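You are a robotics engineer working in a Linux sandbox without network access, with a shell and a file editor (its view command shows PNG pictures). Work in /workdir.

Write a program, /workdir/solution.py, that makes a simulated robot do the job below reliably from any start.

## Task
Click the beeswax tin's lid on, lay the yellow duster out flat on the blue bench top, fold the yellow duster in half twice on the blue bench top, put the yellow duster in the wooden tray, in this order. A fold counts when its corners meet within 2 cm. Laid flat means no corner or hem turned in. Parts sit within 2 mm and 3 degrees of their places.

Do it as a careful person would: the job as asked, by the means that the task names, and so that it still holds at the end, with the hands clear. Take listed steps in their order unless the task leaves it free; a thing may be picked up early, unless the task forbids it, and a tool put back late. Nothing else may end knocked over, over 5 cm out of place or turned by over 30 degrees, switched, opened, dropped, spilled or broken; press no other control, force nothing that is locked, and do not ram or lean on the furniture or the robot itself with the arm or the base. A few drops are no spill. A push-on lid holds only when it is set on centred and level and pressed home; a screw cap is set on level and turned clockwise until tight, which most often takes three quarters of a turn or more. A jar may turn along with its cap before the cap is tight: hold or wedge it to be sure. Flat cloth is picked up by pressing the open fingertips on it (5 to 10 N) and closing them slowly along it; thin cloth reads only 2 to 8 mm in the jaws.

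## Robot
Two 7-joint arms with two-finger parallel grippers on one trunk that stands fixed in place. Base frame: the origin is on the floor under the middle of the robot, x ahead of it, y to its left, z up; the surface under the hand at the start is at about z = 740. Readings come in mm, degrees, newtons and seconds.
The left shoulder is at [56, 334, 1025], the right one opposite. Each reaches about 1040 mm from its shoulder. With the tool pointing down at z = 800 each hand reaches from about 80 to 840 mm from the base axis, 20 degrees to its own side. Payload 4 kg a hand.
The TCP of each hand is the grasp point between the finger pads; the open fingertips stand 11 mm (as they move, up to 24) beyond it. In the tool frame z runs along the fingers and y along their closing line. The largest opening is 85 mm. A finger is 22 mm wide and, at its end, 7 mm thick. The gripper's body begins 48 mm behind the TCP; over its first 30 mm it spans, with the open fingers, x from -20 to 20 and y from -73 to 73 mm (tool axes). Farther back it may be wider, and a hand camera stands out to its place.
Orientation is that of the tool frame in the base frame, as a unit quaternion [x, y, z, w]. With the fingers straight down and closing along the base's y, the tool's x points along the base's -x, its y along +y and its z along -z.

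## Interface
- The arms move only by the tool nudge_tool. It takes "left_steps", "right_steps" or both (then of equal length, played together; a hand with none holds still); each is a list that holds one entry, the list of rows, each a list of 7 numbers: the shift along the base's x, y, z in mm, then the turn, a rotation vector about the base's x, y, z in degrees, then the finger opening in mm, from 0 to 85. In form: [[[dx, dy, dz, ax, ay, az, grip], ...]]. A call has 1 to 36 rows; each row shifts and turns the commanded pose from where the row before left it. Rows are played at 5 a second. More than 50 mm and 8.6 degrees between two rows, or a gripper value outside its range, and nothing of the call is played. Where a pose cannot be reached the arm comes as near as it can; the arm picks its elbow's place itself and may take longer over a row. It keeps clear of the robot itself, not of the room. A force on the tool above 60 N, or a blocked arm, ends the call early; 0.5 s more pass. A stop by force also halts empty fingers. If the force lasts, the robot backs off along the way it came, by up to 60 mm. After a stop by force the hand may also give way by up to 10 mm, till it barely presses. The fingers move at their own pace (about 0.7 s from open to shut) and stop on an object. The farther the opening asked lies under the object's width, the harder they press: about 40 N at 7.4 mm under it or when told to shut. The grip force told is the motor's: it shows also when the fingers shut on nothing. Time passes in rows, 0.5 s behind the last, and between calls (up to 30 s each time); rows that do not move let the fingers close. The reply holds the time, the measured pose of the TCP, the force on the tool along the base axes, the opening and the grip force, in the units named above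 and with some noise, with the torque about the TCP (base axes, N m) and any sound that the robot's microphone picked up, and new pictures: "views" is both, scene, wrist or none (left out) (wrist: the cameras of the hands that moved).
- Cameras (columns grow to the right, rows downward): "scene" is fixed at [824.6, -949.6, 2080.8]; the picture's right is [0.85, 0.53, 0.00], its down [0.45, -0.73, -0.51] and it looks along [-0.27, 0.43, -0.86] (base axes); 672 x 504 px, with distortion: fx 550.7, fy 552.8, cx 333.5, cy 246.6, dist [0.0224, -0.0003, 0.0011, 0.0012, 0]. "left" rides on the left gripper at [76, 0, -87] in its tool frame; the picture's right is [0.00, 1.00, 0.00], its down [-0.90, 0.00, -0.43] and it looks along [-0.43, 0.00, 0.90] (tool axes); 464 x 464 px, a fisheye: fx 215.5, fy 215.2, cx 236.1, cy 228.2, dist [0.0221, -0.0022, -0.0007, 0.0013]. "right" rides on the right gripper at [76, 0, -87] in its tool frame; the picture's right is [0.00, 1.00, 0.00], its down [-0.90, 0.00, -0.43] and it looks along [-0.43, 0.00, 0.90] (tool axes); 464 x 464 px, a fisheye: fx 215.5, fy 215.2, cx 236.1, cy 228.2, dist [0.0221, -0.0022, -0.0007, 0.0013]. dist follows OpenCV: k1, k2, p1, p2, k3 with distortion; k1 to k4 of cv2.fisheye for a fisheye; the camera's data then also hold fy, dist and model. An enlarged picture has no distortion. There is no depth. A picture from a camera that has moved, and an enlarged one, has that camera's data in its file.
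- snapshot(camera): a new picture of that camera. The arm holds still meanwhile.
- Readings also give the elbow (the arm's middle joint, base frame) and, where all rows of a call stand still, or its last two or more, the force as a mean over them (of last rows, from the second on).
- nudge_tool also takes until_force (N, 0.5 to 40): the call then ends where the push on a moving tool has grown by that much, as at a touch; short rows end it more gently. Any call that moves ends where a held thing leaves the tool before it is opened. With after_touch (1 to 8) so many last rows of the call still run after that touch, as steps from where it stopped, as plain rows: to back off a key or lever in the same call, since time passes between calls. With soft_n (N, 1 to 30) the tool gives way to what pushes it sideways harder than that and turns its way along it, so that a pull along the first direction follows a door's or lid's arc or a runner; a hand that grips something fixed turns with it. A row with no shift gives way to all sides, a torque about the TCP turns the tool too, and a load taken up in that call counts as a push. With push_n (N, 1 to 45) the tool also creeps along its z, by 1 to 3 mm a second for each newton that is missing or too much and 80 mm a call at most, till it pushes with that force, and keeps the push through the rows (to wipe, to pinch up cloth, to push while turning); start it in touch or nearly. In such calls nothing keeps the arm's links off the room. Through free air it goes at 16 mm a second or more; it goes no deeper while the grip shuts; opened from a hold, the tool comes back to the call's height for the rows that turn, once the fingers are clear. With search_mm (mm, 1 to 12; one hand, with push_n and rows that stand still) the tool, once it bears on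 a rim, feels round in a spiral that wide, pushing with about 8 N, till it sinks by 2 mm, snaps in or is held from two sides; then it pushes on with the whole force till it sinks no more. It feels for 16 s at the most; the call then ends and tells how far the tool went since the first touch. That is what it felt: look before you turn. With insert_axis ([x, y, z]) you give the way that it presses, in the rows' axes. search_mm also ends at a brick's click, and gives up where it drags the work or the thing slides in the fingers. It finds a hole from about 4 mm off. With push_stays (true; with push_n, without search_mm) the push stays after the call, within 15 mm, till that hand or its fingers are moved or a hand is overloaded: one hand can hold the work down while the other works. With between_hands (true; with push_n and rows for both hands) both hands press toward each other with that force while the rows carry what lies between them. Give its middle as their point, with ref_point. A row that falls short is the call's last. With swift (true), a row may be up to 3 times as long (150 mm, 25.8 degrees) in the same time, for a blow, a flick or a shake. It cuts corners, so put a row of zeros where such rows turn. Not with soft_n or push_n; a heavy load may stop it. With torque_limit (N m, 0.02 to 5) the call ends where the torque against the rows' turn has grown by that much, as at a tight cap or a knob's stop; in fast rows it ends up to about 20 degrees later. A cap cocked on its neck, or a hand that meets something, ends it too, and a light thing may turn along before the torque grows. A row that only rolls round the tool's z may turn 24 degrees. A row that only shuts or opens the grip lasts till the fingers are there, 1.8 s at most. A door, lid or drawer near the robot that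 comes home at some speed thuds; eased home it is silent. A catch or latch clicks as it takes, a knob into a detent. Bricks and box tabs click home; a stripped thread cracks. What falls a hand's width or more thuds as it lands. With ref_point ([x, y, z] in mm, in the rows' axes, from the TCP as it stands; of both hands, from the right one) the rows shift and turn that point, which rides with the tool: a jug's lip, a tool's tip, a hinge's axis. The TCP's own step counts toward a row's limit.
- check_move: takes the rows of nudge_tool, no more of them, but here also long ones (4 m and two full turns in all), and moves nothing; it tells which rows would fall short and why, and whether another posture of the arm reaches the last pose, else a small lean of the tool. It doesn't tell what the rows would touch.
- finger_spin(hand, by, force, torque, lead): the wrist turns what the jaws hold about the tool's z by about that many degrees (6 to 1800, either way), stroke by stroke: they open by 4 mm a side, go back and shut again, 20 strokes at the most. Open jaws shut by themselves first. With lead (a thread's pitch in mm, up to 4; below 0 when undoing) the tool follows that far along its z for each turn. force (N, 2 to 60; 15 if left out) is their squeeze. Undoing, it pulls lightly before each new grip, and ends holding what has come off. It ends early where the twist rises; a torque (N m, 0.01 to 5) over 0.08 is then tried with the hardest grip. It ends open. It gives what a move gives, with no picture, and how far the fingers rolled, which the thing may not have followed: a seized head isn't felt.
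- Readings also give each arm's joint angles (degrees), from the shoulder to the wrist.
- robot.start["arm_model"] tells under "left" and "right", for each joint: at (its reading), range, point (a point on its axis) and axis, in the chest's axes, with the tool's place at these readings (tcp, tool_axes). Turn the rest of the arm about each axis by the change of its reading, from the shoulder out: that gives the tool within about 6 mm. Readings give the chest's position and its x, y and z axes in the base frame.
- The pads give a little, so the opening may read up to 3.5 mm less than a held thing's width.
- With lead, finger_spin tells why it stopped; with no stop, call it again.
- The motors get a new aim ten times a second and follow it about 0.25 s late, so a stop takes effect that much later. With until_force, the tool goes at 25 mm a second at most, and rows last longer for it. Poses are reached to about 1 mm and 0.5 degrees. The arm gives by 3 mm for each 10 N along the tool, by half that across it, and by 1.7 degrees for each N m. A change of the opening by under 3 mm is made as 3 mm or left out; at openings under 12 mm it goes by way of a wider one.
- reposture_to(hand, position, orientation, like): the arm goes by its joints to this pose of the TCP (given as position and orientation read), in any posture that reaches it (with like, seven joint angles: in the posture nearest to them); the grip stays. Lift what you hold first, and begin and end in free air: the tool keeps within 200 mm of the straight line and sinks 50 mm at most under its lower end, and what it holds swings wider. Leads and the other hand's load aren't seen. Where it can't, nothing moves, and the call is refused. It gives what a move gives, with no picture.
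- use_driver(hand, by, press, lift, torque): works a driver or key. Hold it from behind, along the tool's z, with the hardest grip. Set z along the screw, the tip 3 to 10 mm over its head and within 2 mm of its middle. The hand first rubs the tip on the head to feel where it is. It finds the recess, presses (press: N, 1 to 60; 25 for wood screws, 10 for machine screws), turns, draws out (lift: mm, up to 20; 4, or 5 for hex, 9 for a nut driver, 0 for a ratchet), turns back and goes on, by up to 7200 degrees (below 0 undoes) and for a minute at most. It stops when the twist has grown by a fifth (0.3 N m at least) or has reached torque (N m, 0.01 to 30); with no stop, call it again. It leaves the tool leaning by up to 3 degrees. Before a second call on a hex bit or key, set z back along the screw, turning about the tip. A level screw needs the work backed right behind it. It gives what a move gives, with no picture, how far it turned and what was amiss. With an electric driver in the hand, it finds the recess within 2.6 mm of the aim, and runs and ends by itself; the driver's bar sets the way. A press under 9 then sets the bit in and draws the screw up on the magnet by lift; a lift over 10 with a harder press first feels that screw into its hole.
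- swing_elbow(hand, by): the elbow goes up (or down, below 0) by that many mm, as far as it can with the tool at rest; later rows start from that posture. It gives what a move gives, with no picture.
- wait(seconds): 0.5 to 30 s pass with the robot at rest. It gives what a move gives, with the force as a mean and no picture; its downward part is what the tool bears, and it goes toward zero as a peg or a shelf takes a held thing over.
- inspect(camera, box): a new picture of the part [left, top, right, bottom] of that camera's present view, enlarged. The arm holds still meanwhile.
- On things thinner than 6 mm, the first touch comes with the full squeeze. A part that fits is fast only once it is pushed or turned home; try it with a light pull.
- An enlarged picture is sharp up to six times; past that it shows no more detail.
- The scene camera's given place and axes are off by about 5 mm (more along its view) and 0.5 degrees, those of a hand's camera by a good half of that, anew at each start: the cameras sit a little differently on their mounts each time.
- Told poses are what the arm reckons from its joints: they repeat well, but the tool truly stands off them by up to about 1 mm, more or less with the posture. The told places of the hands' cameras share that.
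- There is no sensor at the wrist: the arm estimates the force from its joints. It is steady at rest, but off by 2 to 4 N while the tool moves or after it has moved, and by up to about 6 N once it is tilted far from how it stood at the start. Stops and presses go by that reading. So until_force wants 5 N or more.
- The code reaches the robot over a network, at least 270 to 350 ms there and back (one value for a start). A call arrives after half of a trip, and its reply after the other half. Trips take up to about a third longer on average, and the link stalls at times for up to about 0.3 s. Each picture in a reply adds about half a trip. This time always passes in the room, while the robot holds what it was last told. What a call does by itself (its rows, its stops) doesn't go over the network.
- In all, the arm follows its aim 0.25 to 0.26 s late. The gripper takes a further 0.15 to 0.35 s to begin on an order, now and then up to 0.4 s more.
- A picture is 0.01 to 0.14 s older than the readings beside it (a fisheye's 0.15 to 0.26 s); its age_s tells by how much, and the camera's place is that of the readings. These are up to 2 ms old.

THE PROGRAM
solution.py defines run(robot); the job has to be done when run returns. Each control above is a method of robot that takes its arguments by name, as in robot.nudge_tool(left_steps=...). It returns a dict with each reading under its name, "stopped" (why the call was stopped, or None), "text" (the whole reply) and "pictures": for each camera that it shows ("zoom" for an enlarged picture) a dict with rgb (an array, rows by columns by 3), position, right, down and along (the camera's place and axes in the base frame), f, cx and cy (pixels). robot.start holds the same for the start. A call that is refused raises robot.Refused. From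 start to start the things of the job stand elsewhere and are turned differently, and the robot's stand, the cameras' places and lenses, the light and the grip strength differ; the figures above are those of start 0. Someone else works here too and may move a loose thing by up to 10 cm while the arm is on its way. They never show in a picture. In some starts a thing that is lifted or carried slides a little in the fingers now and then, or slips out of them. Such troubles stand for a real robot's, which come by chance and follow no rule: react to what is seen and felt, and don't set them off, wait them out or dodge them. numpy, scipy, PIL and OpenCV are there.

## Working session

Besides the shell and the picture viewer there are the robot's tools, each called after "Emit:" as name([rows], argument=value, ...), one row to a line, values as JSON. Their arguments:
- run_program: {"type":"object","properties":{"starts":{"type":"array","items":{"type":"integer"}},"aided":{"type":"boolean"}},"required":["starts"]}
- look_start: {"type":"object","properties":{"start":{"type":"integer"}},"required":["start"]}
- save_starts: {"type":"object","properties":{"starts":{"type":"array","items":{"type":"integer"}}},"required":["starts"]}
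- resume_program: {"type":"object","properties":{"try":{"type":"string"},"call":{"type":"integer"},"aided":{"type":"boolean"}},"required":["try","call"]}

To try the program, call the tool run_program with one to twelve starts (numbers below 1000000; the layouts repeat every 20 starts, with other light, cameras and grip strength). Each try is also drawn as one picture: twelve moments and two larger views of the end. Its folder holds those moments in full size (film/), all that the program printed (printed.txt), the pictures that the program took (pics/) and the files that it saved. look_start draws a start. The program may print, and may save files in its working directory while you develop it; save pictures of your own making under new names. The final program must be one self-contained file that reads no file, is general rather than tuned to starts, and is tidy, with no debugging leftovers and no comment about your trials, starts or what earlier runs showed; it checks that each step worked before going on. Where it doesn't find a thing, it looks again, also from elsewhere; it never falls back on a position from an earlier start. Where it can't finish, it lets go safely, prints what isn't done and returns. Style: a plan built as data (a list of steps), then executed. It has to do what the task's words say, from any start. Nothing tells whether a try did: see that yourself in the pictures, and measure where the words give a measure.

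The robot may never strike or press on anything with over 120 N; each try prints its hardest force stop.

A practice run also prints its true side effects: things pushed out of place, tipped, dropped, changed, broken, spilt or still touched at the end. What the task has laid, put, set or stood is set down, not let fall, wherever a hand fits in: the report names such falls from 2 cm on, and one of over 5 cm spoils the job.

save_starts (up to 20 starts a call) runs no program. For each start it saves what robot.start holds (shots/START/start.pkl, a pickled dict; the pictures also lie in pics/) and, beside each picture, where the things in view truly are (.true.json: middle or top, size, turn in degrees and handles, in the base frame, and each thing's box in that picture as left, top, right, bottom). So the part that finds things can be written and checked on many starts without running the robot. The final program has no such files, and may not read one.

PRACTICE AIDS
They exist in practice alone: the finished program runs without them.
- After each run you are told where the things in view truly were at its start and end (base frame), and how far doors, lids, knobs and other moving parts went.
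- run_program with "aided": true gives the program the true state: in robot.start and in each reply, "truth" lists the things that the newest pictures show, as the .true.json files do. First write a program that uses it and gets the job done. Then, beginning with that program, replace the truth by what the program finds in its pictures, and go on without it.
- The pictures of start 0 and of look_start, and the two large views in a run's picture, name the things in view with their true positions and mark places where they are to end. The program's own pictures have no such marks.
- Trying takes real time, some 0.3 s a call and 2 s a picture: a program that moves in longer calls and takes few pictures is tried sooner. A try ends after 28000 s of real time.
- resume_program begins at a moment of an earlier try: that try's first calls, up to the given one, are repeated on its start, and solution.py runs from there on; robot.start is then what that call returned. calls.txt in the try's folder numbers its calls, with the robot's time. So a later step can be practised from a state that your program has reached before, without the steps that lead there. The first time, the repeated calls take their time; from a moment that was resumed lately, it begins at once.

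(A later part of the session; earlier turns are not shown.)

View /workdir/dev/s.png

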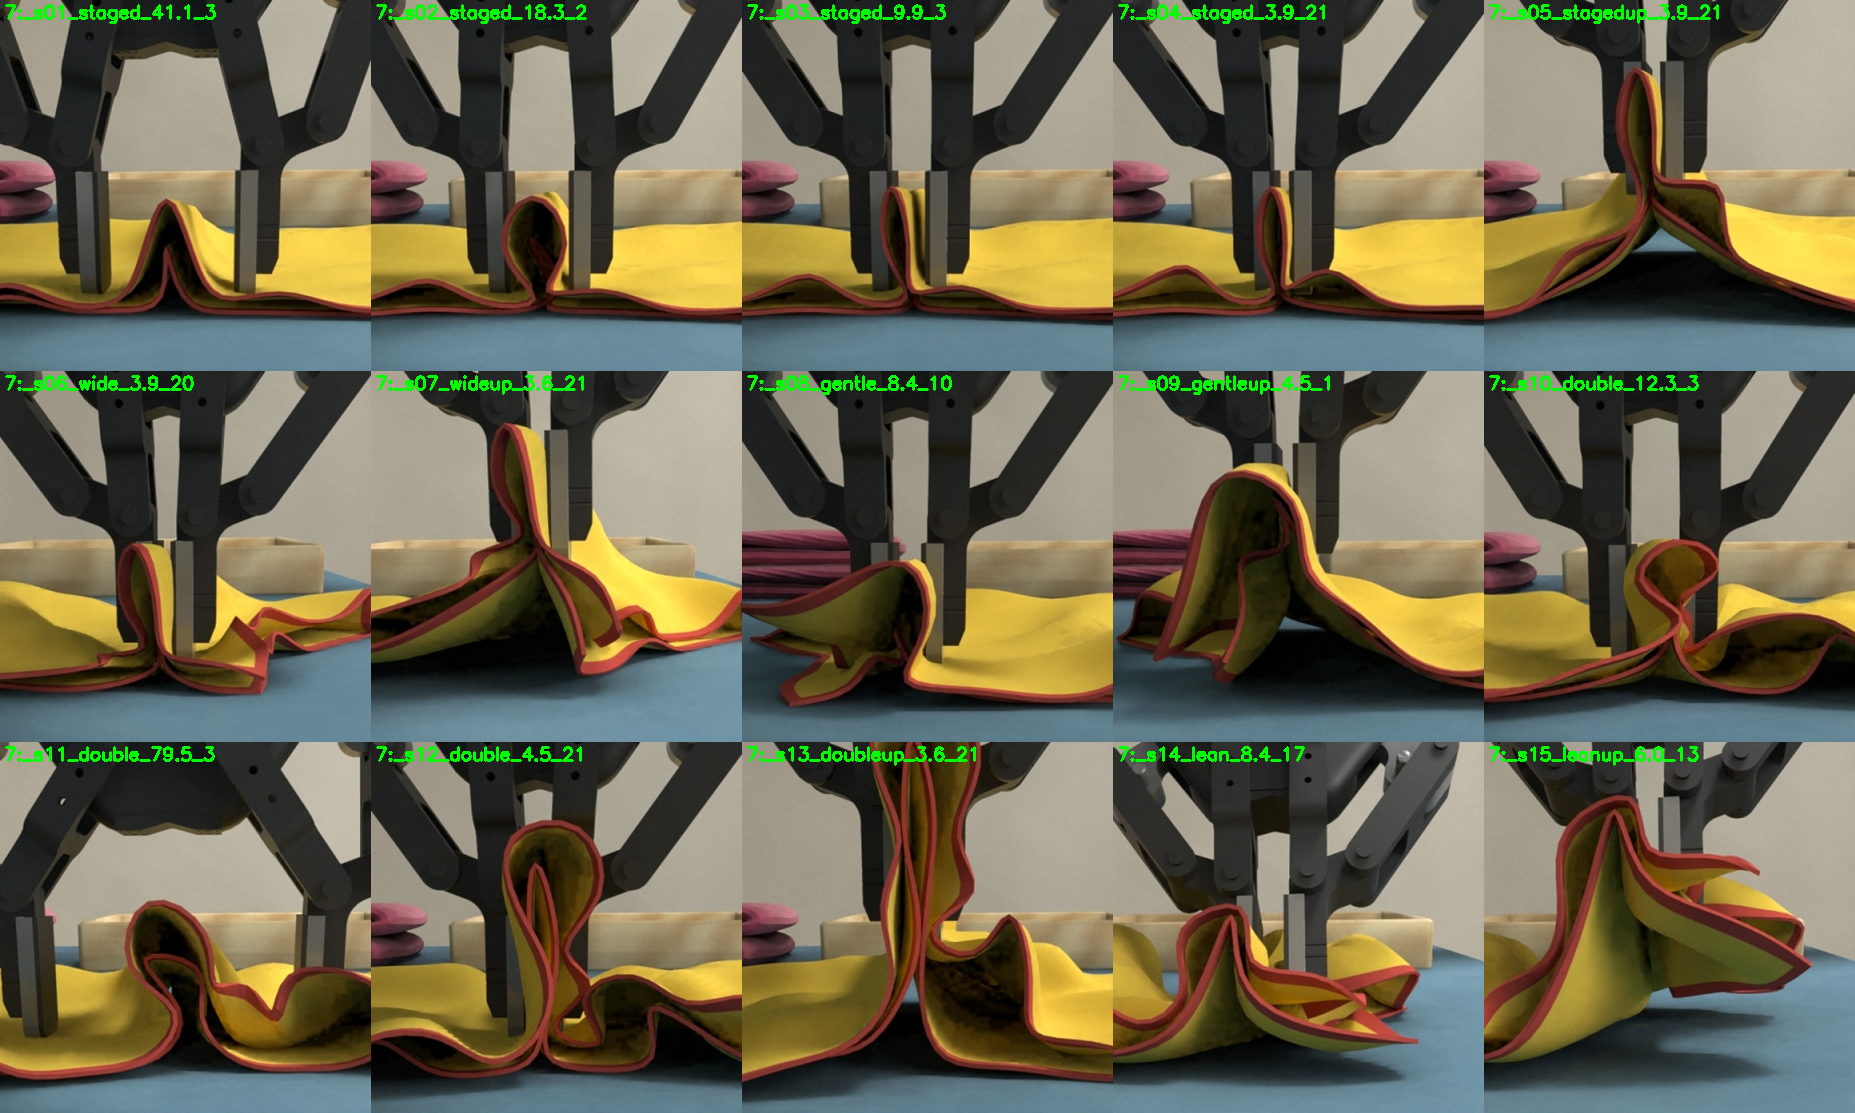

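```bash
cd /workdir/dev; wc -l core.py see.py plan.py job.py draw.py dbg.py xp2.py; cat core.py
```

```text
  279 core.py
  344 see.py
  233 plan.py
  434 job.py
   11 draw.py
   87 dbg.py
   40 xp2.py
 1428 total
"""Close the beeswax tin, lay the duster flat, fold it twice and put it in the tray.

Lengths are in mm and angles in degrees, in the robot's base frame.
"""
import contextlib
import functools
import itertools
from collections import namedtuple

import cv2
import numpy as np
from scipy import ndimage
from scipy.spatial.transform import Rotation

HANDS = ("left", "right")
SIDE = {"left": 1, "right": -1}
SHOULDER = {"left": np.array([60.0, 330.0, 1025.0]), "right": np.array([60.0, -330.0, 1025.0])}
UP = np.array([0.0, 0.0, 1.0])
FINGER = 23.0           # from the TCP to the ends of the shut fingers
WRIST = 333.0           # from there back to the wrist
REACH = (275.0, 705.0)  # comfortable distances of the wrist from its shoulder
CAMERA = 76.0           # how far a hand's camera stands out from the fingers' axis
CAMERA_BACK = 110.0     # how far it sits behind the fingertips
HAND_WIDTH = 196.0      # the room that a hand needs there
BENCH = 740.0           # height of the bench top
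BENCH_DEPTH = 570.0     # how far back from its front edge it may be used
LID, TIN, SHUT_TIN = 11.0, 28.0, 30.0    # heights of the lid, the tin, and both together
TRAY, TRAY_RIM, TRAY_FLOOR = 240.0, 30.0, 5.0  # the tray's width and heights
DUSTER = 330.0                           # length of the duster's side
HEM_TINT = np.array([0.82, 0.35, 0.88])  # colour of its hem, as shares of its yellow
LANDING = 14.0          # height of the fingertips when they let go of a fold
PRESS = 7.5             # newtons on the fingertips while they pinch


class Setback(Exception):
    """An attempt went wrong in a way that a fresh look and another try may mend."""


# ---------------------------------------------------------------- geometry

def norm(v):
    return np.linalg.norm(v, axis=-1)


def unit(v):
    return np.asarray(v, float) / max(norm(v), 1e-9)


def heading(angle):
    return np.array([np.cos(np.radians(angle)), np.sin(np.radians(angle))])


def azimuth(v):
    return float(np.degrees(np.arctan2(v[1], v[0])))


def wrap(angle):
    return (angle + 180.0) % 360.0 - 180.0


def across(v):
    """The vector turned a quarter turn to the left."""
    return np.array([-v[1], v[0]])


def above(xy, height):
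    return np.array([xy[0], xy[1], BENCH + height])


def other(hand):
    return HANDS[1 - HANDS.index(hand)]


class Pose(namedtuple("Pose", "tip yaw lean")):
    """A hand's pose: where its fingertips are, the azimuth of its camera's side,
    and the level vector (in degrees) by which its fingers lean off straight down."""

    def rotation(self):
        tilt = Rotation.from_rotvec([self.lean[1], -self.lean[0], 0.0], degrees=True)
        return tilt * Rotation.from_euler("xz", [180.0, self.yaw], degrees=True)

    def behind(self, by):
        return self.tip - self.rotation().apply([0.0, 0.0, by])

    def tcp(self):
        return self.behind(FINGER)

    def shifted(self, by):
        return Pose(self.tip + by, self.yaw, self.lean)

    def towards(self, other, share):
        return Pose(*(a + (b - a) * share for a, b in zip(self, other)))


def outward(hand, point):
    """Azimuth from the shoulder to a point; the wrist's roll is centred with the camera on this side."""
    return azimuth(point[:2] - SHOULDER[hand][:2])


def overreach(hand, tip, lean):
    angle = np.radians(norm(lean))
    wrist = tip - WRIST * np.r_[np.sin(angle) * unit(lean), -np.cos(angle)]
    distance = norm(wrist - SHOULDER[hand])
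    return max(distance - REACH[1], REACH[0] - distance, 0.0)


def free_pose(hand, tip, yaw, aside=(0.0, 0.0)):
    """The most upright pose that reaches a point with ease, leaning along the arm and by `aside`."""
    way = heading(outward(hand, tip))
    least = (tip[2] - 1030.0) / 4.5
    leans = [way * angle + aside for angle in sorted(np.arange(least if least > 0 else -25.0, 66.0), key=abs)]
    return Pose(tip, yaw, min(leans, key=lambda lean: overreach(hand, tip, lean)))


def level_poses(hand, tip, yaw):
    """Poses that reach a point with both fingertips equally high, the most upright first."""
    leans = [heading(yaw) * angle for angle in sorted(range(-34, 35, 2), key=abs)]
    return [Pose(tip + UP * 0.19 * norm(lean), yaw, lean) for lean in leans if overreach(hand, tip, lean) == 0]


def apart(first, second):
    """Whether two hands have room for each other's cameras, side by side or one over the other."""
    staggered = abs(norm(first.lean) - norm(second.lean)) >= 30
    return norm(first.behind(CAMERA_BACK) - second.behind(CAMERA_BACK)) >= HAND_WIDTH - 48 * staggered


def side_by_side(choices):
    """The most upright poses, one from each hand's list, that keep the hands apart; or None."""
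    fitting = [poses for poses in itertools.product(*choices.values()) if len(poses) == 1 or apart(*poses)]
    return dict(zip(choices, min(fitting, key=lambda poses: sum(pose.lean @ pose.lean for pose in poses)))) if fitting else None


def splay(reach):
    """The lean that keeps a hand clear of the other, when it is so far from the middle between them."""
    return np.degrees(np.arcsin(max(HAND_WIDTH / 2 + 2 - reach, 0.0) / CAMERA_BACK))


def yaw_for(hand, point, closing, then=0.0):
    """The yaw that closes the jaws along a direction and leaves room to turn on by `then`."""
    centre = outward(hand, point) - then / 2
    return centre + (azimuth(closing) - centre) % 180.0 - 90.0


def parked(hand):
    tip = np.array([400.0, 480.0 * SIDE[hand], 1030.0])
    return Pose(tip, outward(hand, tip), np.zeros(2))


def look_pose(hand, place, height, turns=(0, 50, -50, 90, -90)):
    """A pose from which the hand's camera sees a place from above, clear of the fingers."""
    way = heading(outward(hand, place))
    poses = []
    for lean, turn in itertools.product(range(0, 46, 3), turns):
        pose = Pose(above(place - way * height * np.tan(np.radians(lean)), height), azimuth(way) + turn, way * lean)
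        pose = pose.shifted(np.r_[-CAMERA * heading(pose.yaw), 0.0])
        poses.append((overreach(hand, pose.tip, pose.lean) + 0.01 * lean + 0.0001 * abs(turn), pose))
    return min(poses, key=lambda entry: entry[0])[1]


# ---------------------------------------------------------------- moving

class Arms:
    """The robot's two arms, moved through lists of poses."""

    def __init__(self, robot):
        self.robot = robot
        self.state = dict(robot.start)
        self.opening = {hand: 85.0 for hand in HANDS}
        self.sounds = ""

    def call(self, control, **arguments):
        reply = getattr(self.robot, control)(**arguments)
        self.state.update(reply)
        self.sounds += "".join(line for line in reply["text"].splitlines() if "heard" in line)
        return reply

    def gap(self, hand):
        return self.state[hand + "_finger_gap"]

    def squeeze(self, hand):
        return self.state[hand + "_grip_force"]

    def pose(self, hand):
        rotation = Rotation.from_quat(self.state[hand + "_orientation"])
        along = rotation.apply(UP)
        tip = np.array(self.state[hand + "_position"]) + FINGER * along
        lean = unit(along[:2]) * np.degrees(np.arccos(np.clip(-along[2], -1, 1)))
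        yaw = azimuth((rotation * Pose(tip, 0.0, lean).rotation().inv()).apply([1.0, 0.0, 0.0]))
        centre = outward(hand, tip)
        return Pose(tip, centre + wrap(yaw - centre), lean)

    def rows(self, paths, speed, turn, tilting=8.0):
        """Rows that lead each hand through its poses, the hands keeping in step."""
        now = {hand: self.pose(hand) for hand in paths}
        rows = {hand: [] for hand in paths}
        legs = [dict(zip(paths, poses)) for poses in zip(*paths.values())]
        for leg, pace in zip(legs, np.broadcast_to(speed, len(legs))):
            count = 1
            for hand, goal in leg.items():
                tilt = norm(goal.lean - now[hand].lean)
                swing = np.hypot(goal.yaw - now[hand].yaw, tilt)
                count = max(count, 5 * norm(goal.tip - now[hand].tip) / pace, swing / turn, tilt / tilting)
            shares = np.linspace(0, 1, int(np.ceil(count)) + 1)
            for hand, goal in leg.items():
                poses = [now[hand].towards(goal, share) for share in shares]
                for a, b in zip(poses, poses[1:]):
                    spin = (b.rotation() * a.rotation().inv()).as_rotvec(degrees=True)
                    rows[hand].append([*(b.tcp() - a.tcp()), *spin, self.opening[hand]])
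                now[hand] = goal
        return rows

    @staticmethod
    def steps(rows, part=slice(None)):
        return {hand + "_steps": [np.round(own[part], 3).tolist()] for hand, own in rows.items()}

    def play(self, rows, **options):
        every = np.concatenate(list(rows.values()))
        if norm(every[:, :3]).max() > 49.5 or norm(every[:, 3:6]).max() > 8.5:
            options["swift"] = True
        for first in range(0, len(every) // len(rows), 36):
            reply = self.call("nudge_tool", **self.steps(rows, slice(first, first + 36)), **options)
            if reply["stopped"]:
                break
        return reply

    def miss(self, goals):
        return max(norm(self.pose(hand).tip - goal.tip) for hand, goal in goals.items())

    def move(self, paths, speed=200.0, turn=8.0):
        """Move through free air; a move that is cut short is a setback."""
        goals = {hand: path[-1] for hand, path in paths.items()}
        reply = self.play(self.rows(paths, speed, turn))
        if not reply["stopped"] and self.miss(goals) > 8:
            reply = self.play(self.rows({hand: [goal] for hand, goal in goals.items()}, 100.0, turn))
        if reply["stopped"] or self.miss(goals) > 25:
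            raise Setback(reply["stopped"] or "an arm fell short of its goal")

    def lower(self, poses, force=8.0):
        """Go slowly to poses, ending early at a touch."""
        self.play(self.rows({hand: [pose] for hand, pose in poses.items()}, 25.0, 8.0), until_force=force)

    def lift(self, hands, by=80.0):
        now = {hand: self.pose(hand) for hand in hands}
        self.move({hand: [pose.shifted(UP * min(by, 30)), free_pose(hand, pose.tip + UP * by, pose.yaw, pose.lean)]
                   for hand, pose in now.items()})

    def height(self, hand):
        return self.pose(hand).tip[2] - BENCH

    def can_move(self, paths):
        reply = self.call("check_move", **self.steps(self.rows(paths, 2000.0, 60.0, 60.0)))
        return "short" not in reply["text"]

    def stay(self, hands, count=1, opening=None, **options):
        """Rows that stand still, to press or to work the fingers."""
        if opening is not None:
            self.opening.update(dict.fromkeys(hands, opening))
        return self.play({hand: [[0.0] * 6 + [self.opening[hand]]] * count for hand in hands}, **options)


# ---------------------------------------------------------------- seeing

def project(picture, points):
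    """Pixel coordinates of points in the base frame."""
    axes = np.array([picture["right"], picture["down"], picture["along"]])
    local = (points - np.asarray(picture["position"])) @ axes.T
    k = picture.get("dist")
    if picture.get("model") == "fisheye":
        radius = norm(local[..., :2]) + 1e-9
        angle = np.arctan2(radius, local[..., 2])
        scale = angle * np.polyval([k[3], k[2], k[1], k[0], 1.0], angle ** 2) / radius
    else:
        scale = 1.0 / np.maximum(local[..., 2], 1e-3)
        if picture.get("model") == "radial":
            scale = scale * np.polyval([k[1], k[0], 1.0], (norm(local[..., :2]) * scale) ** 2)
    focal = [picture["f"], picture.get("fy", picture["f"])]
    return local[..., :2] * scale[..., None] * focal + [picture["cx"], picture["cy"]]
```

```bash
cd /workdir/dev; cat job.py
```

```text
# ---------------------------------------------------------------- the robot at its bench

class Station(Arms):
    """The arms with their cameras, and what these have seen of the bench."""

    def __init__(self, robot):
        super().__init__(robot)
        self.bench = None
        self.camera_error = {}

    def corrected(self, hand, picture):
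        error = self.pose(hand).rotation().apply(self.camera_error.get(hand, np.zeros(3)))
        return dict(picture, position=picture["position"] - error)

    def snapshot(self, hand):
        return self.corrected(hand, self.call("snapshot", camera=hand)["pictures"][hand])

    def enlarge(self, hand, picture, points):
        pixels = project(picture, points)
        middle, half = (pixels.max(axis=0) + pixels.min(axis=0)) / 2, np.ptp(pixels, axis=0).max() / 2 + 2
        box = np.clip([*(middle - half), *(middle + half)], 0, len(picture["rgb"]) - 1)
        return self.corrected(hand, self.call("inspect", camera=hand, box=[int(edge) for edge in box])["pictures"]["zoom"])

    def view_from(self, hand, pose):
        """A picture from a pose, with the other hand out of the way."""
        self.move({hand: [pose], other(hand): [parked(other(hand))]}, 300, 16)
        return self.snapshot(hand)

    def overview(self, hand, place):
        self.opening[hand] = 85.0
        picture = self.view_from(hand, look_pose(hand, place, 300.0))
        self.bench.update(picture)
        return picture

    def survey(self, _):
        """Bring both arms to a posture with room for the wrists, and map the bench."""
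        for hand, y in (("left", 380.0), ("right", -300.0)):
            pose = Pose(np.array([350.0, y, 1010.0]), 0.0, np.zeros(2))
            self.call("reposture_to", hand=hand, position=pose.tcp().tolist(),
                      orientation=pose.rotation().as_quat().tolist(), like=[0, 10, 0, 100, 0, 70, 0])
        self.bench = Bench([self.snapshot(hand) for hand in HANDS])
        self.overview("right", self.bench.spot(280, 0))

    def calibrate(self, hand, place, height, locate):
        """Find how a camera sits on its mount: its error turns with the hand, while a thing stays put."""
        if hand in self.camera_error:
            return
        axes, places = [], []
        for turn in (85, 0, -85):
            places.append(locate(self.view_from(hand, look_pose(hand, place, height, [turn]))))
            axes.append(np.c_[np.eye(2), self.pose(hand).rotation().as_matrix()[:2, :2]])
        solution = np.linalg.lstsq(np.vstack(axes), np.ravel(places), rcond=None)[0]
        if abs(np.vstack(axes) @ solution - np.ravel(places)).max() > 1.5:
            raise Setback("something moved while the camera was being checked")
        self.camera_error[hand] = np.r_[solution[2:], 0.0]

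    def make_safe(self):
        """Set down whatever is held, on the bench, and lift the open hands."""
        holding = [hand for hand in HANDS if self.opening[hand] < self.gap(hand) - 1.5]
        if holding and max(self.height(hand) for hand in holding) > 20:
            now = {hand: self.pose(hand) for hand in holding}
            middle = np.mean([pose.tip[:2] for pose in now.values()], axis=0)
            spots = middle + np.mgrid[-400:401:20, -400:401:20].reshape(2, -1).T
            spot = min(spots, key=lambda spot: norm(spot - middle) + 20 * sum(
                max(70 - self.bench.clearance(pose.tip[:2] + spot - middle), 0) for pose in now.values()))
            now = {hand: pose.shifted(np.r_[spot - middle, max(BENCH + 45 - pose.tip[2], 0)]) for hand, pose in now.items()}
            self.play(self.rows({hand: [pose] for hand, pose in now.items()}, 120.0, 8.0))
            self.lower({hand: free_pose(hand, above(pose.tip, 0), pose.yaw) for hand, pose in now.items()})
        for hand in holding:
            self.stay([hand], 1, min(self.gap(hand) + 25, 85.0))
        low = [hand for hand in HANDS if self.height(hand) < 120]
        if low:
            self.lift(low, 110)


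class Tin:
    """The beeswax tin and its lid; the left hand's work."""

    HAND = "left"

    def __init__(self, station):
        self.station = station
        self.shut = False

    def look(self):
        """The places of the tin and the lid, unless the tin is shut."""
        station, found = self.station, {}
        for back, aside in ((140, 330), (200, 160), (140, 470), (330, 330), (200, -100)):
            if self.shut or len(found) == 2:
                return found
            spot = station.bench.spot(back, aside)
            for disc in find_discs(station.overview(self.HAND, spot), station.bench, spot, (LID + TIN) / 2, 420.0):
                found.setdefault("lid" if disc.lettered else "tin", disc.place)
        return found

    def middle(self, picture, near, height):
        box = [above(near + heading(angle) * 38, height) for angle in range(0, 360, 45)]
        return disc_middle(self.station.enlarge(self.HAND, picture, np.array(box)), near, height)

    def pick_out(self, picture, near, height, lettered):
        for disc in find_discs(picture, self.station.bench, near, height, 160.0):
            if disc.lettered == lettered:
                return disc.place
        raise Setback("the tin or its lid is not where it was seen")

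    def sight(self, place, height, lettered):
        """The exact middle of the lid or the tin, seen from close above, and the picture."""
        for _ in range(4):
            picture = self.station.view_from(self.HAND, look_pose(self.HAND, place, height + 15))
            place, aimed = self.pick_out(picture, place, height, lettered), place
            if norm(place - aimed) < 5:
                return self.middle(picture, place, height), picture
        raise Setback("the tin or its lid does not stay put")

    def upright(self, place, height):
        return Pose(above(place, height), self.station.pose(self.HAND).yaw, np.zeros(2))

    def seat(self, picture):
        """Where the lid seems to sit in the jaws, in the hand's own axes."""
        pose = self.station.pose(self.HAND)
        offset = self.middle(picture, pose.tip[:2], pose.tip[2] - BENCH + LID + 1) - pose.tip[:2]
        return pose.rotation().inv().apply(np.r_[offset, 0.0])

    def take_lid(self, place, top):
        station, hand = self.station, self.HAND
        station.opening[hand] = 78.0
        station.move({hand: [self.upright(place, top + 15)]})
        station.lower({hand: self.upright(place, top - LID - 1)})
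        if station.height(hand) > top - LID + 1:
            raise Setback("the fingers met something on their way to the lid")
        station.stay([hand], 2, 50.0)
        if not 55 < station.gap(hand) < 64:
            raise Setback("the jaws missed the lid")

    def set_lid(self, place):
        station, hand = self.station, self.HAND
        station.sounds = ""
        station.move({hand: [self.upright(place, TIN + 14)]})
        station.move({hand: [self.upright(place, TIN + 7)]}, 60)
        station.lower({hand: self.upright(place, TIN - 14)}, 6.0)
        station.stay([hand], 8, push_n=20)
        station.stay([hand], 1, 74.0)
        station.lift([hand], 35)

    def press_home(self, place):
        """Press the lid's middle with the shut fingertips; returns how high its top then is."""
        station, hand = self.station, self.HAND
        station.opening[hand] = 0.0
        station.move({hand: [self.upright(station.pose(hand).tip, 52), self.upright(place, 52)]}, 60)
        station.lower({hand: self.upright(place, SHUT_TIN - 5)}, 6.0)
        station.stay([hand], 10, push_n=36)
        top = station.height(hand)
        station.lift([hand], 35)
        station.opening[hand] = 85.0
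        return top

    def close(self, found):
        station, hand = self.station, self.HAND
        if "lid" not in found:
            raise Setback("the lid is nowhere to be seen")
        if "tin" in found:
            station.calibrate(hand, found["lid"], 120.0, lambda picture: self.middle(
                picture, self.pick_out(picture, found["lid"], LID, True), LID))
            self.take_lid(self.sight(found["lid"], LID, True)[0], LID)
            seat = self.seat(station.snapshot(hand))
            station.lift([hand], 40)
            tin, picture = self.sight(found["tin"], TIN, False)
            if norm(self.seat(picture) - seat) > 4 or station.gap(hand) < 55:
                raise Setback("the lid slid in the jaws")
            self.set_lid(tin)
            found["lid"] = tin
        lid = self.sight(found["lid"], SHUT_TIN + 4, True)[0]
        top = self.press_home(lid)
        if -2 < top - SHUT_TIN < (1.8 if "snap" in station.sounds else 0.9):
            self.shut, station.bench.tin = True, lid
        elif top > SHUT_TIN:
            self.take_lid(self.sight(lid, top, True)[0], top)
            station.lift([hand], 15)
            raise Setback("the lid did not go home")


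class Laundry:
    """The duster, from its heap to the tray."""

    def __init__(self, station):
        self.station = station
        self.place = None       # where the duster was last seen or laid
        self.seen = None        # how it looked, as long as it has not been touched since
        self.tray = None
        self.used = []          # places where it has just been held
        self.shares = []        # how open it was before each move towards flat
        self.chance = np.random.default_rng(0)

    # -------- looking

    def search(self):
        bench = self.station.bench
        spots = [bench.spot(back, aside) for back, aside in ((150, 0), (330, 0), (200, -330), (200, 330))]
        for spot in spots if self.place is None else [self.place] + spots:
            hand = "left" if spot[1] > -240 else "right"
            picture = self.station.overview(hand, spot)
            with contextlib.suppress(Setback):
                return hand, spot, picture, Duster(TopView([picture], spot - 450, spot + 450, 2.0), bench)
        raise Setback("the duster is nowhere to be seen")

    def look(self):
        """The duster as it lies now, seen from straight above."""
        station = self.station
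        if self.seen is not None:
            return self.seen
        for _ in range(3):
            hand, spot, picture, rough = self.search()
            self.place = (rough.outline.min(axis=0) + rough.outline.max(axis=0)) / 2
            if norm(self.place - spot) < 80:
                break
        count = 1 if np.ptp(rough.outline, axis=0).max() < 260 else 4
        spots = rough.view.points[rough.view.grown(rough.mask, 16)]
        sector = (np.degrees(np.arctan2(*(spots - self.place).T[::-1])) - station.pose(hand).yaw) % 360 * count // 360
        pictures = [station.enlarge(hand, picture, np.c_[part, np.full(len(part), BENCH)])
                    for part in (spots[sector == index] for index in range(count)) if len(part) > 50]
        self.seen = Duster(TopView([picture] + pictures, spots.min(axis=0) - 35, spots.max(axis=0) + 35), station.bench)
        return self.seen

    def has_moved(self, duster, hand):
        """Whether a hand that hovers over the duster sees it lie otherwise than it was seen."""
        before = duster.view
        now = TopView([self.station.snapshot(hand)], before.low, before.points[-1, -1] + before.step / 2, before.step)
        near = now.seen & (norm(now.points - now.eye[:2]) < 170)
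        gone = now.blue & before.grown(duster.mask, -12)
        come = now.yellow & before.blue & ~before.grown(duster.mask, 30)
        return (near & (gone | come)).sum() * now.step ** 2 > 500

    def find_tray(self):
        station = self.station
        self.seen = None
        spots = [station.bench.spot(back, aside) for back, aside in ((150, -390), (250, -300), (150, -480))]
        for spot in spots if self.tray is None else [self.tray.centre] + spots:
            tray = find_tray(station.overview("right", spot), spot)
            if tray.match > 0.55:
                self.tray = tray
                return tray
        raise Setback("the tray is nowhere to be seen")

    def look_in_tray(self):
        """None if the folded duster lies in the tray; otherwise the duster as it lies."""
        if self.tray is not None and self.seen is None:
            picture = self.station.overview("right", self.tray.centre)
            tray = find_tray(picture, self.tray.centre)
            view = TopView([picture], tray.centre - 250, tray.centre + 250, 2.0, 15.0)
            cloth = view.points[largest(view.grown(view.grown(view.yellow, -6), 6))] - tray.centre
            if tray.match > 0.45 and 0.18 < len(cloth) * view.step ** 2 / DUSTER ** 2 < 0.36:
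                if max(abs(cloth @ heading(tray.yaw + turn)).max() for turn in (0, 90)) < TRAY / 2 - 3:
                    return None
        return self.look()

    # -------- handling

    def first_possible(self, carries):
        for carry in itertools.islice(filter(None, carries), 14):
            route = [{hand: pose.shifted(UP * 90) for hand, pose in carry.poses.items()}, carry.poses, *carry.route]
            if self.station.can_move({hand: [poses.get(hand, parked(hand)) for poses in route] for hand in HANDS}):
                return carry
        raise Setback("the hands cannot get at the duster")

    def press_on(self, carry, duster=None):
        """Bring the open fingertips down on the duster; if it is given, make sure that it still lies as seen."""
        station, poses = self.station, carry.poses
        station.opening.update({hand: bite.opening for hand, bite in carry.bites.items()})
        paths = {hand: [poses[hand].shifted(UP * by) if hand in poses else parked(hand) for by in (90, 36)] for hand in HANDS}
        self.seen = None
        station.move(paths, [300, 200], 16)
        if duster is not None and any(self.has_moved(duster, hand) for hand in poses):
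            raise Setback("the duster has been moved")
        station.lower(poses, 10.0)
        station.stay(poses, 5, push_n=PRESS)
        if max(station.height(hand) for hand in poses) > 20:
            raise Setback("something hard lies under the fingers")

    def pinch(self, carry, duster=None, thickest=26.0):
        """Press the open fingertips on the cloth and close them along it."""
        station, bites = self.station, carry.bites
        self.press_on(carry, duster)
        station.opening.update(dict.fromkeys(bites, 0.0))
        station.play({hand: [[*(bite.way * bite.opening * bite.lead * share), 0.1 * sway, 0, 0, 0, 0]
                             for share, sway in ((0.35, 1), (0.35, -1), (0.2, 1), (0.08, -1), (0.02, 1), (0, -1))]
                      for hand, bite in bites.items()}, push_n=PRESS)
        if max(station.gap(hand) for hand in bites) > 20:
            station.stay(bites, 4, push_n=PRESS)
        for rise in (3.0, 0.0):
            weak = [hand for hand in bites if station.squeeze(hand) < 15]
            if weak:
                station.opening.update({hand: max(station.gap(hand) + 0.5, 4.0) for hand in weak})
                station.stay(weak)
                station.opening.update(dict.fromkeys(weak, 0.0))
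                station.play({hand: [[0, 0, by, 0, 0, 0, 0] for by in (rise, 0, 0, 0)] for hand in weak})
        if not all(1.0 < station.gap(hand) < thickest for hand in bites):
            self.smooth_out(carry, 0.0)
            raise Setback("the pinch did not take the cloth well")

    def follow(self, route):
        """Carry cloth along a route. If a hand loses its hold, the rest is set down without leaving the bench."""
        station, lead = self.station, next(iter(route[0]))
        for _ in range(5):
            corners = [station.pose(lead).tip] + [poses[lead].tip for poses in route]
            reply = station.play(station.rows({hand: [poses[hand] for poses in route] for hand in route[0]}, 180.0, 12.0))
            if "left the tool" not in (reply["stopped"] or ""):
                break
            here = station.pose(lead).tip
            route = route[np.argmin([norm(here - a) + norm(here - b) - norm(a - b) for a, b in zip(corners, corners[1:])]):]
            if min(station.gap(hand) for hand in route[0]) < 1.0:
                route = [poses for poses in route[:-1] if poses[lead].tip[0] > station.bench.front + 40] + route[-1:]
        if reply["stopped"]:
            raise Setback(reply["stopped"])

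    def smooth_out(self, carry, draw):
        """Open the fingers along the bench and draw them on a little, which smooths the pinched ridge out."""
        station, bites = self.station, carry.bites
        station.stay(bites, 3, push_n=5)
        station.opening.update({hand: bite.opening for hand, bite in bites.items()})
        now = {hand: station.pose(hand) for hand in bites}
        middle = np.mean([pose.tip[:2] for pose in now.values()], axis=0)
        shifts = {hand: unit(pose.tip[:2] - middle) * draw / 6 - carry.way(hand, pose) * (bites[hand].opening * bites[hand].lead + draw)
                  for hand, pose in now.items()}
        station.play({hand: [[*(shift * share), 0.1 * sway, 0, 0, 0, bites[hand].opening]
                             for share, sway in ((0.25, 1), (0.2, -1), (0.15, 1), (0.15, -1), (0.15, 1), (0.1, -1))]
                      for hand, shift in shifts.items()}, push_n=5)
        station.lift(bites)

    def tip_over(self, carry):
        """Open the leaning fingers and draw them off forward, so that the ridge between them lies down."""
        station = self.station
        station.opening.update({hand: station.gap(hand) + 20 for hand in carry.bites})
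        station.stay(carry.bites)
        now = {hand: station.pose(hand) for hand in carry.bites}
        station.move({hand: [pose.shifted(np.r_[carry.ahead * 34, 10]), free_pose(hand, pose.tip + np.r_[carry.ahead * 40, 80], pose.yaw)]
                      for hand, pose in now.items()}, [80, 200])

    # -------- the steps

    def spread(self, duster):
        """One move towards a flat duster. The longer it has not opened further, the more the choice is varied."""
        bench = self.station.bench
        self.shares.append(duster.area / DUSTER ** 2)
        gains = np.diff(np.maximum.accumulate(self.shares), prepend=0) > 0.03
        stale = len(gains) - 1 - np.flatnonzero(gains)[-1]
        hems = sorted(((promise + 12 * stale * self.chance.normal(), carry) for promise, carry in hem_carries(duster, bench)),
                      key=lambda entry: -entry[0])
        hems = [carry for promise, carry in hems if promise > 110 + 20 * stale * (self.shares[-1] < 0.75)]
        hidden = self.shares[-1] > 0.4 and duster.inner_hem.sum() < 250
        tips = itertools.islice(filter(None, tip_carries(duster, bench, self.used, hidden)), 6)
        carry = self.first_possible(itertools.chain(hems[:5], tips, middle_carries(duster, bench)))
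        self.used += [bite.point for bite in carry.bites.values()]
        self.pinch(carry)
        self.place, self.used = carry.goal, [pose.tip[:2] for pose in carry.route[-1].values()]
        self.follow(carry.route)
        if carry.over:
            self.tip_over(carry)
        else:
            self.smooth_out(carry, 28.0)

    def fold(self, duster, carries, thickest):
        self.shares.clear()
        carry = self.first_possible(carries(duster, self.station.bench))
        self.pinch(carry, duster, thickest)
        self.place = carry.goal
        self.follow(carry.route)
        self.tip_over(carry)

    def put_away(self, duster):
        tray = self.find_tray()
        carry = self.first_possible([tray_carry(duster, tray)])
        self.pinch(carry, duster)
        self.follow(carry.route[:3])
        now = find_tray(self.station.snapshot("right"), tray.centre)
        if now.match > 0.35 and norm(now.centre - tray.centre) > 15:
            self.tray, carry = now, tray_carry(duster, now)
        self.place = carry.goal
        self.follow(carry.route[2:])
        self.smooth_out(carry, 4.0)


# ---------------------------------------------------------------- the plan

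Step = namedtuple("Step", "goal look done ready act tries")


def make_plan(station):
    """Each step looks; if it is done the next follows, if it cannot begin the one before is taken up again."""
    tin, laundry = Tin(station), Laundry(station)

    def always(_):
        return True

    return [
        Step("find the bench", lambda: station.bench, bool, always, station.survey, 3),
        Step("click the tin's lid on", tin.look, lambda _: tin.shut, always, tin.close, 8),
        Step("lay the duster out flat", laundry.look, Duster.lies_flat, always, laundry.spread, 30),
        Step("fold the duster in half", laundry.look, Duster.folded_once, Duster.lies_flat,
             lambda duster: laundry.fold(duster, first_folds, 8.0), 8),
        Step("fold the duster in half again", laundry.look, Duster.folded_twice, Duster.folded_once,
             lambda duster: laundry.fold(duster, second_folds, 16.0), 8),
        Step("put the duster in the tray", laundry.look_in_tray, lambda duster: duster is None, Duster.folded_twice,
             laundry.put_away, 6),
    ]


def run(robot):
    station = Station(robot)
    plan = make_plan(station)
    tries = [0] * len(plan)
    index = 0
    while index < len(plan):
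        step = plan[index]
        try:
            sight = step.look()
            if step.done(sight):
                index += 1
            elif not step.ready(sight):
                index -= 1
            elif tries[index] >= step.tries:
                break
            else:
                step.act(sight)
                tries[index] += 1
        except (Setback, robot.Refused) as trouble:
            print(f"{step.goal}: {trouble}")
            tries[index] += 1
            with contextlib.suppress(Setback, robot.Refused):
                station.make_safe()
            if tries[index] > step.tries:
                break
    with contextlib.suppress(Setback, robot.Refused):
        station.move({hand: [parked(hand)] for hand in HANDS})
    print("Not done: " + "; ".join(step.goal for step in plan[index:]) if plan[index:] else "Done.")
```

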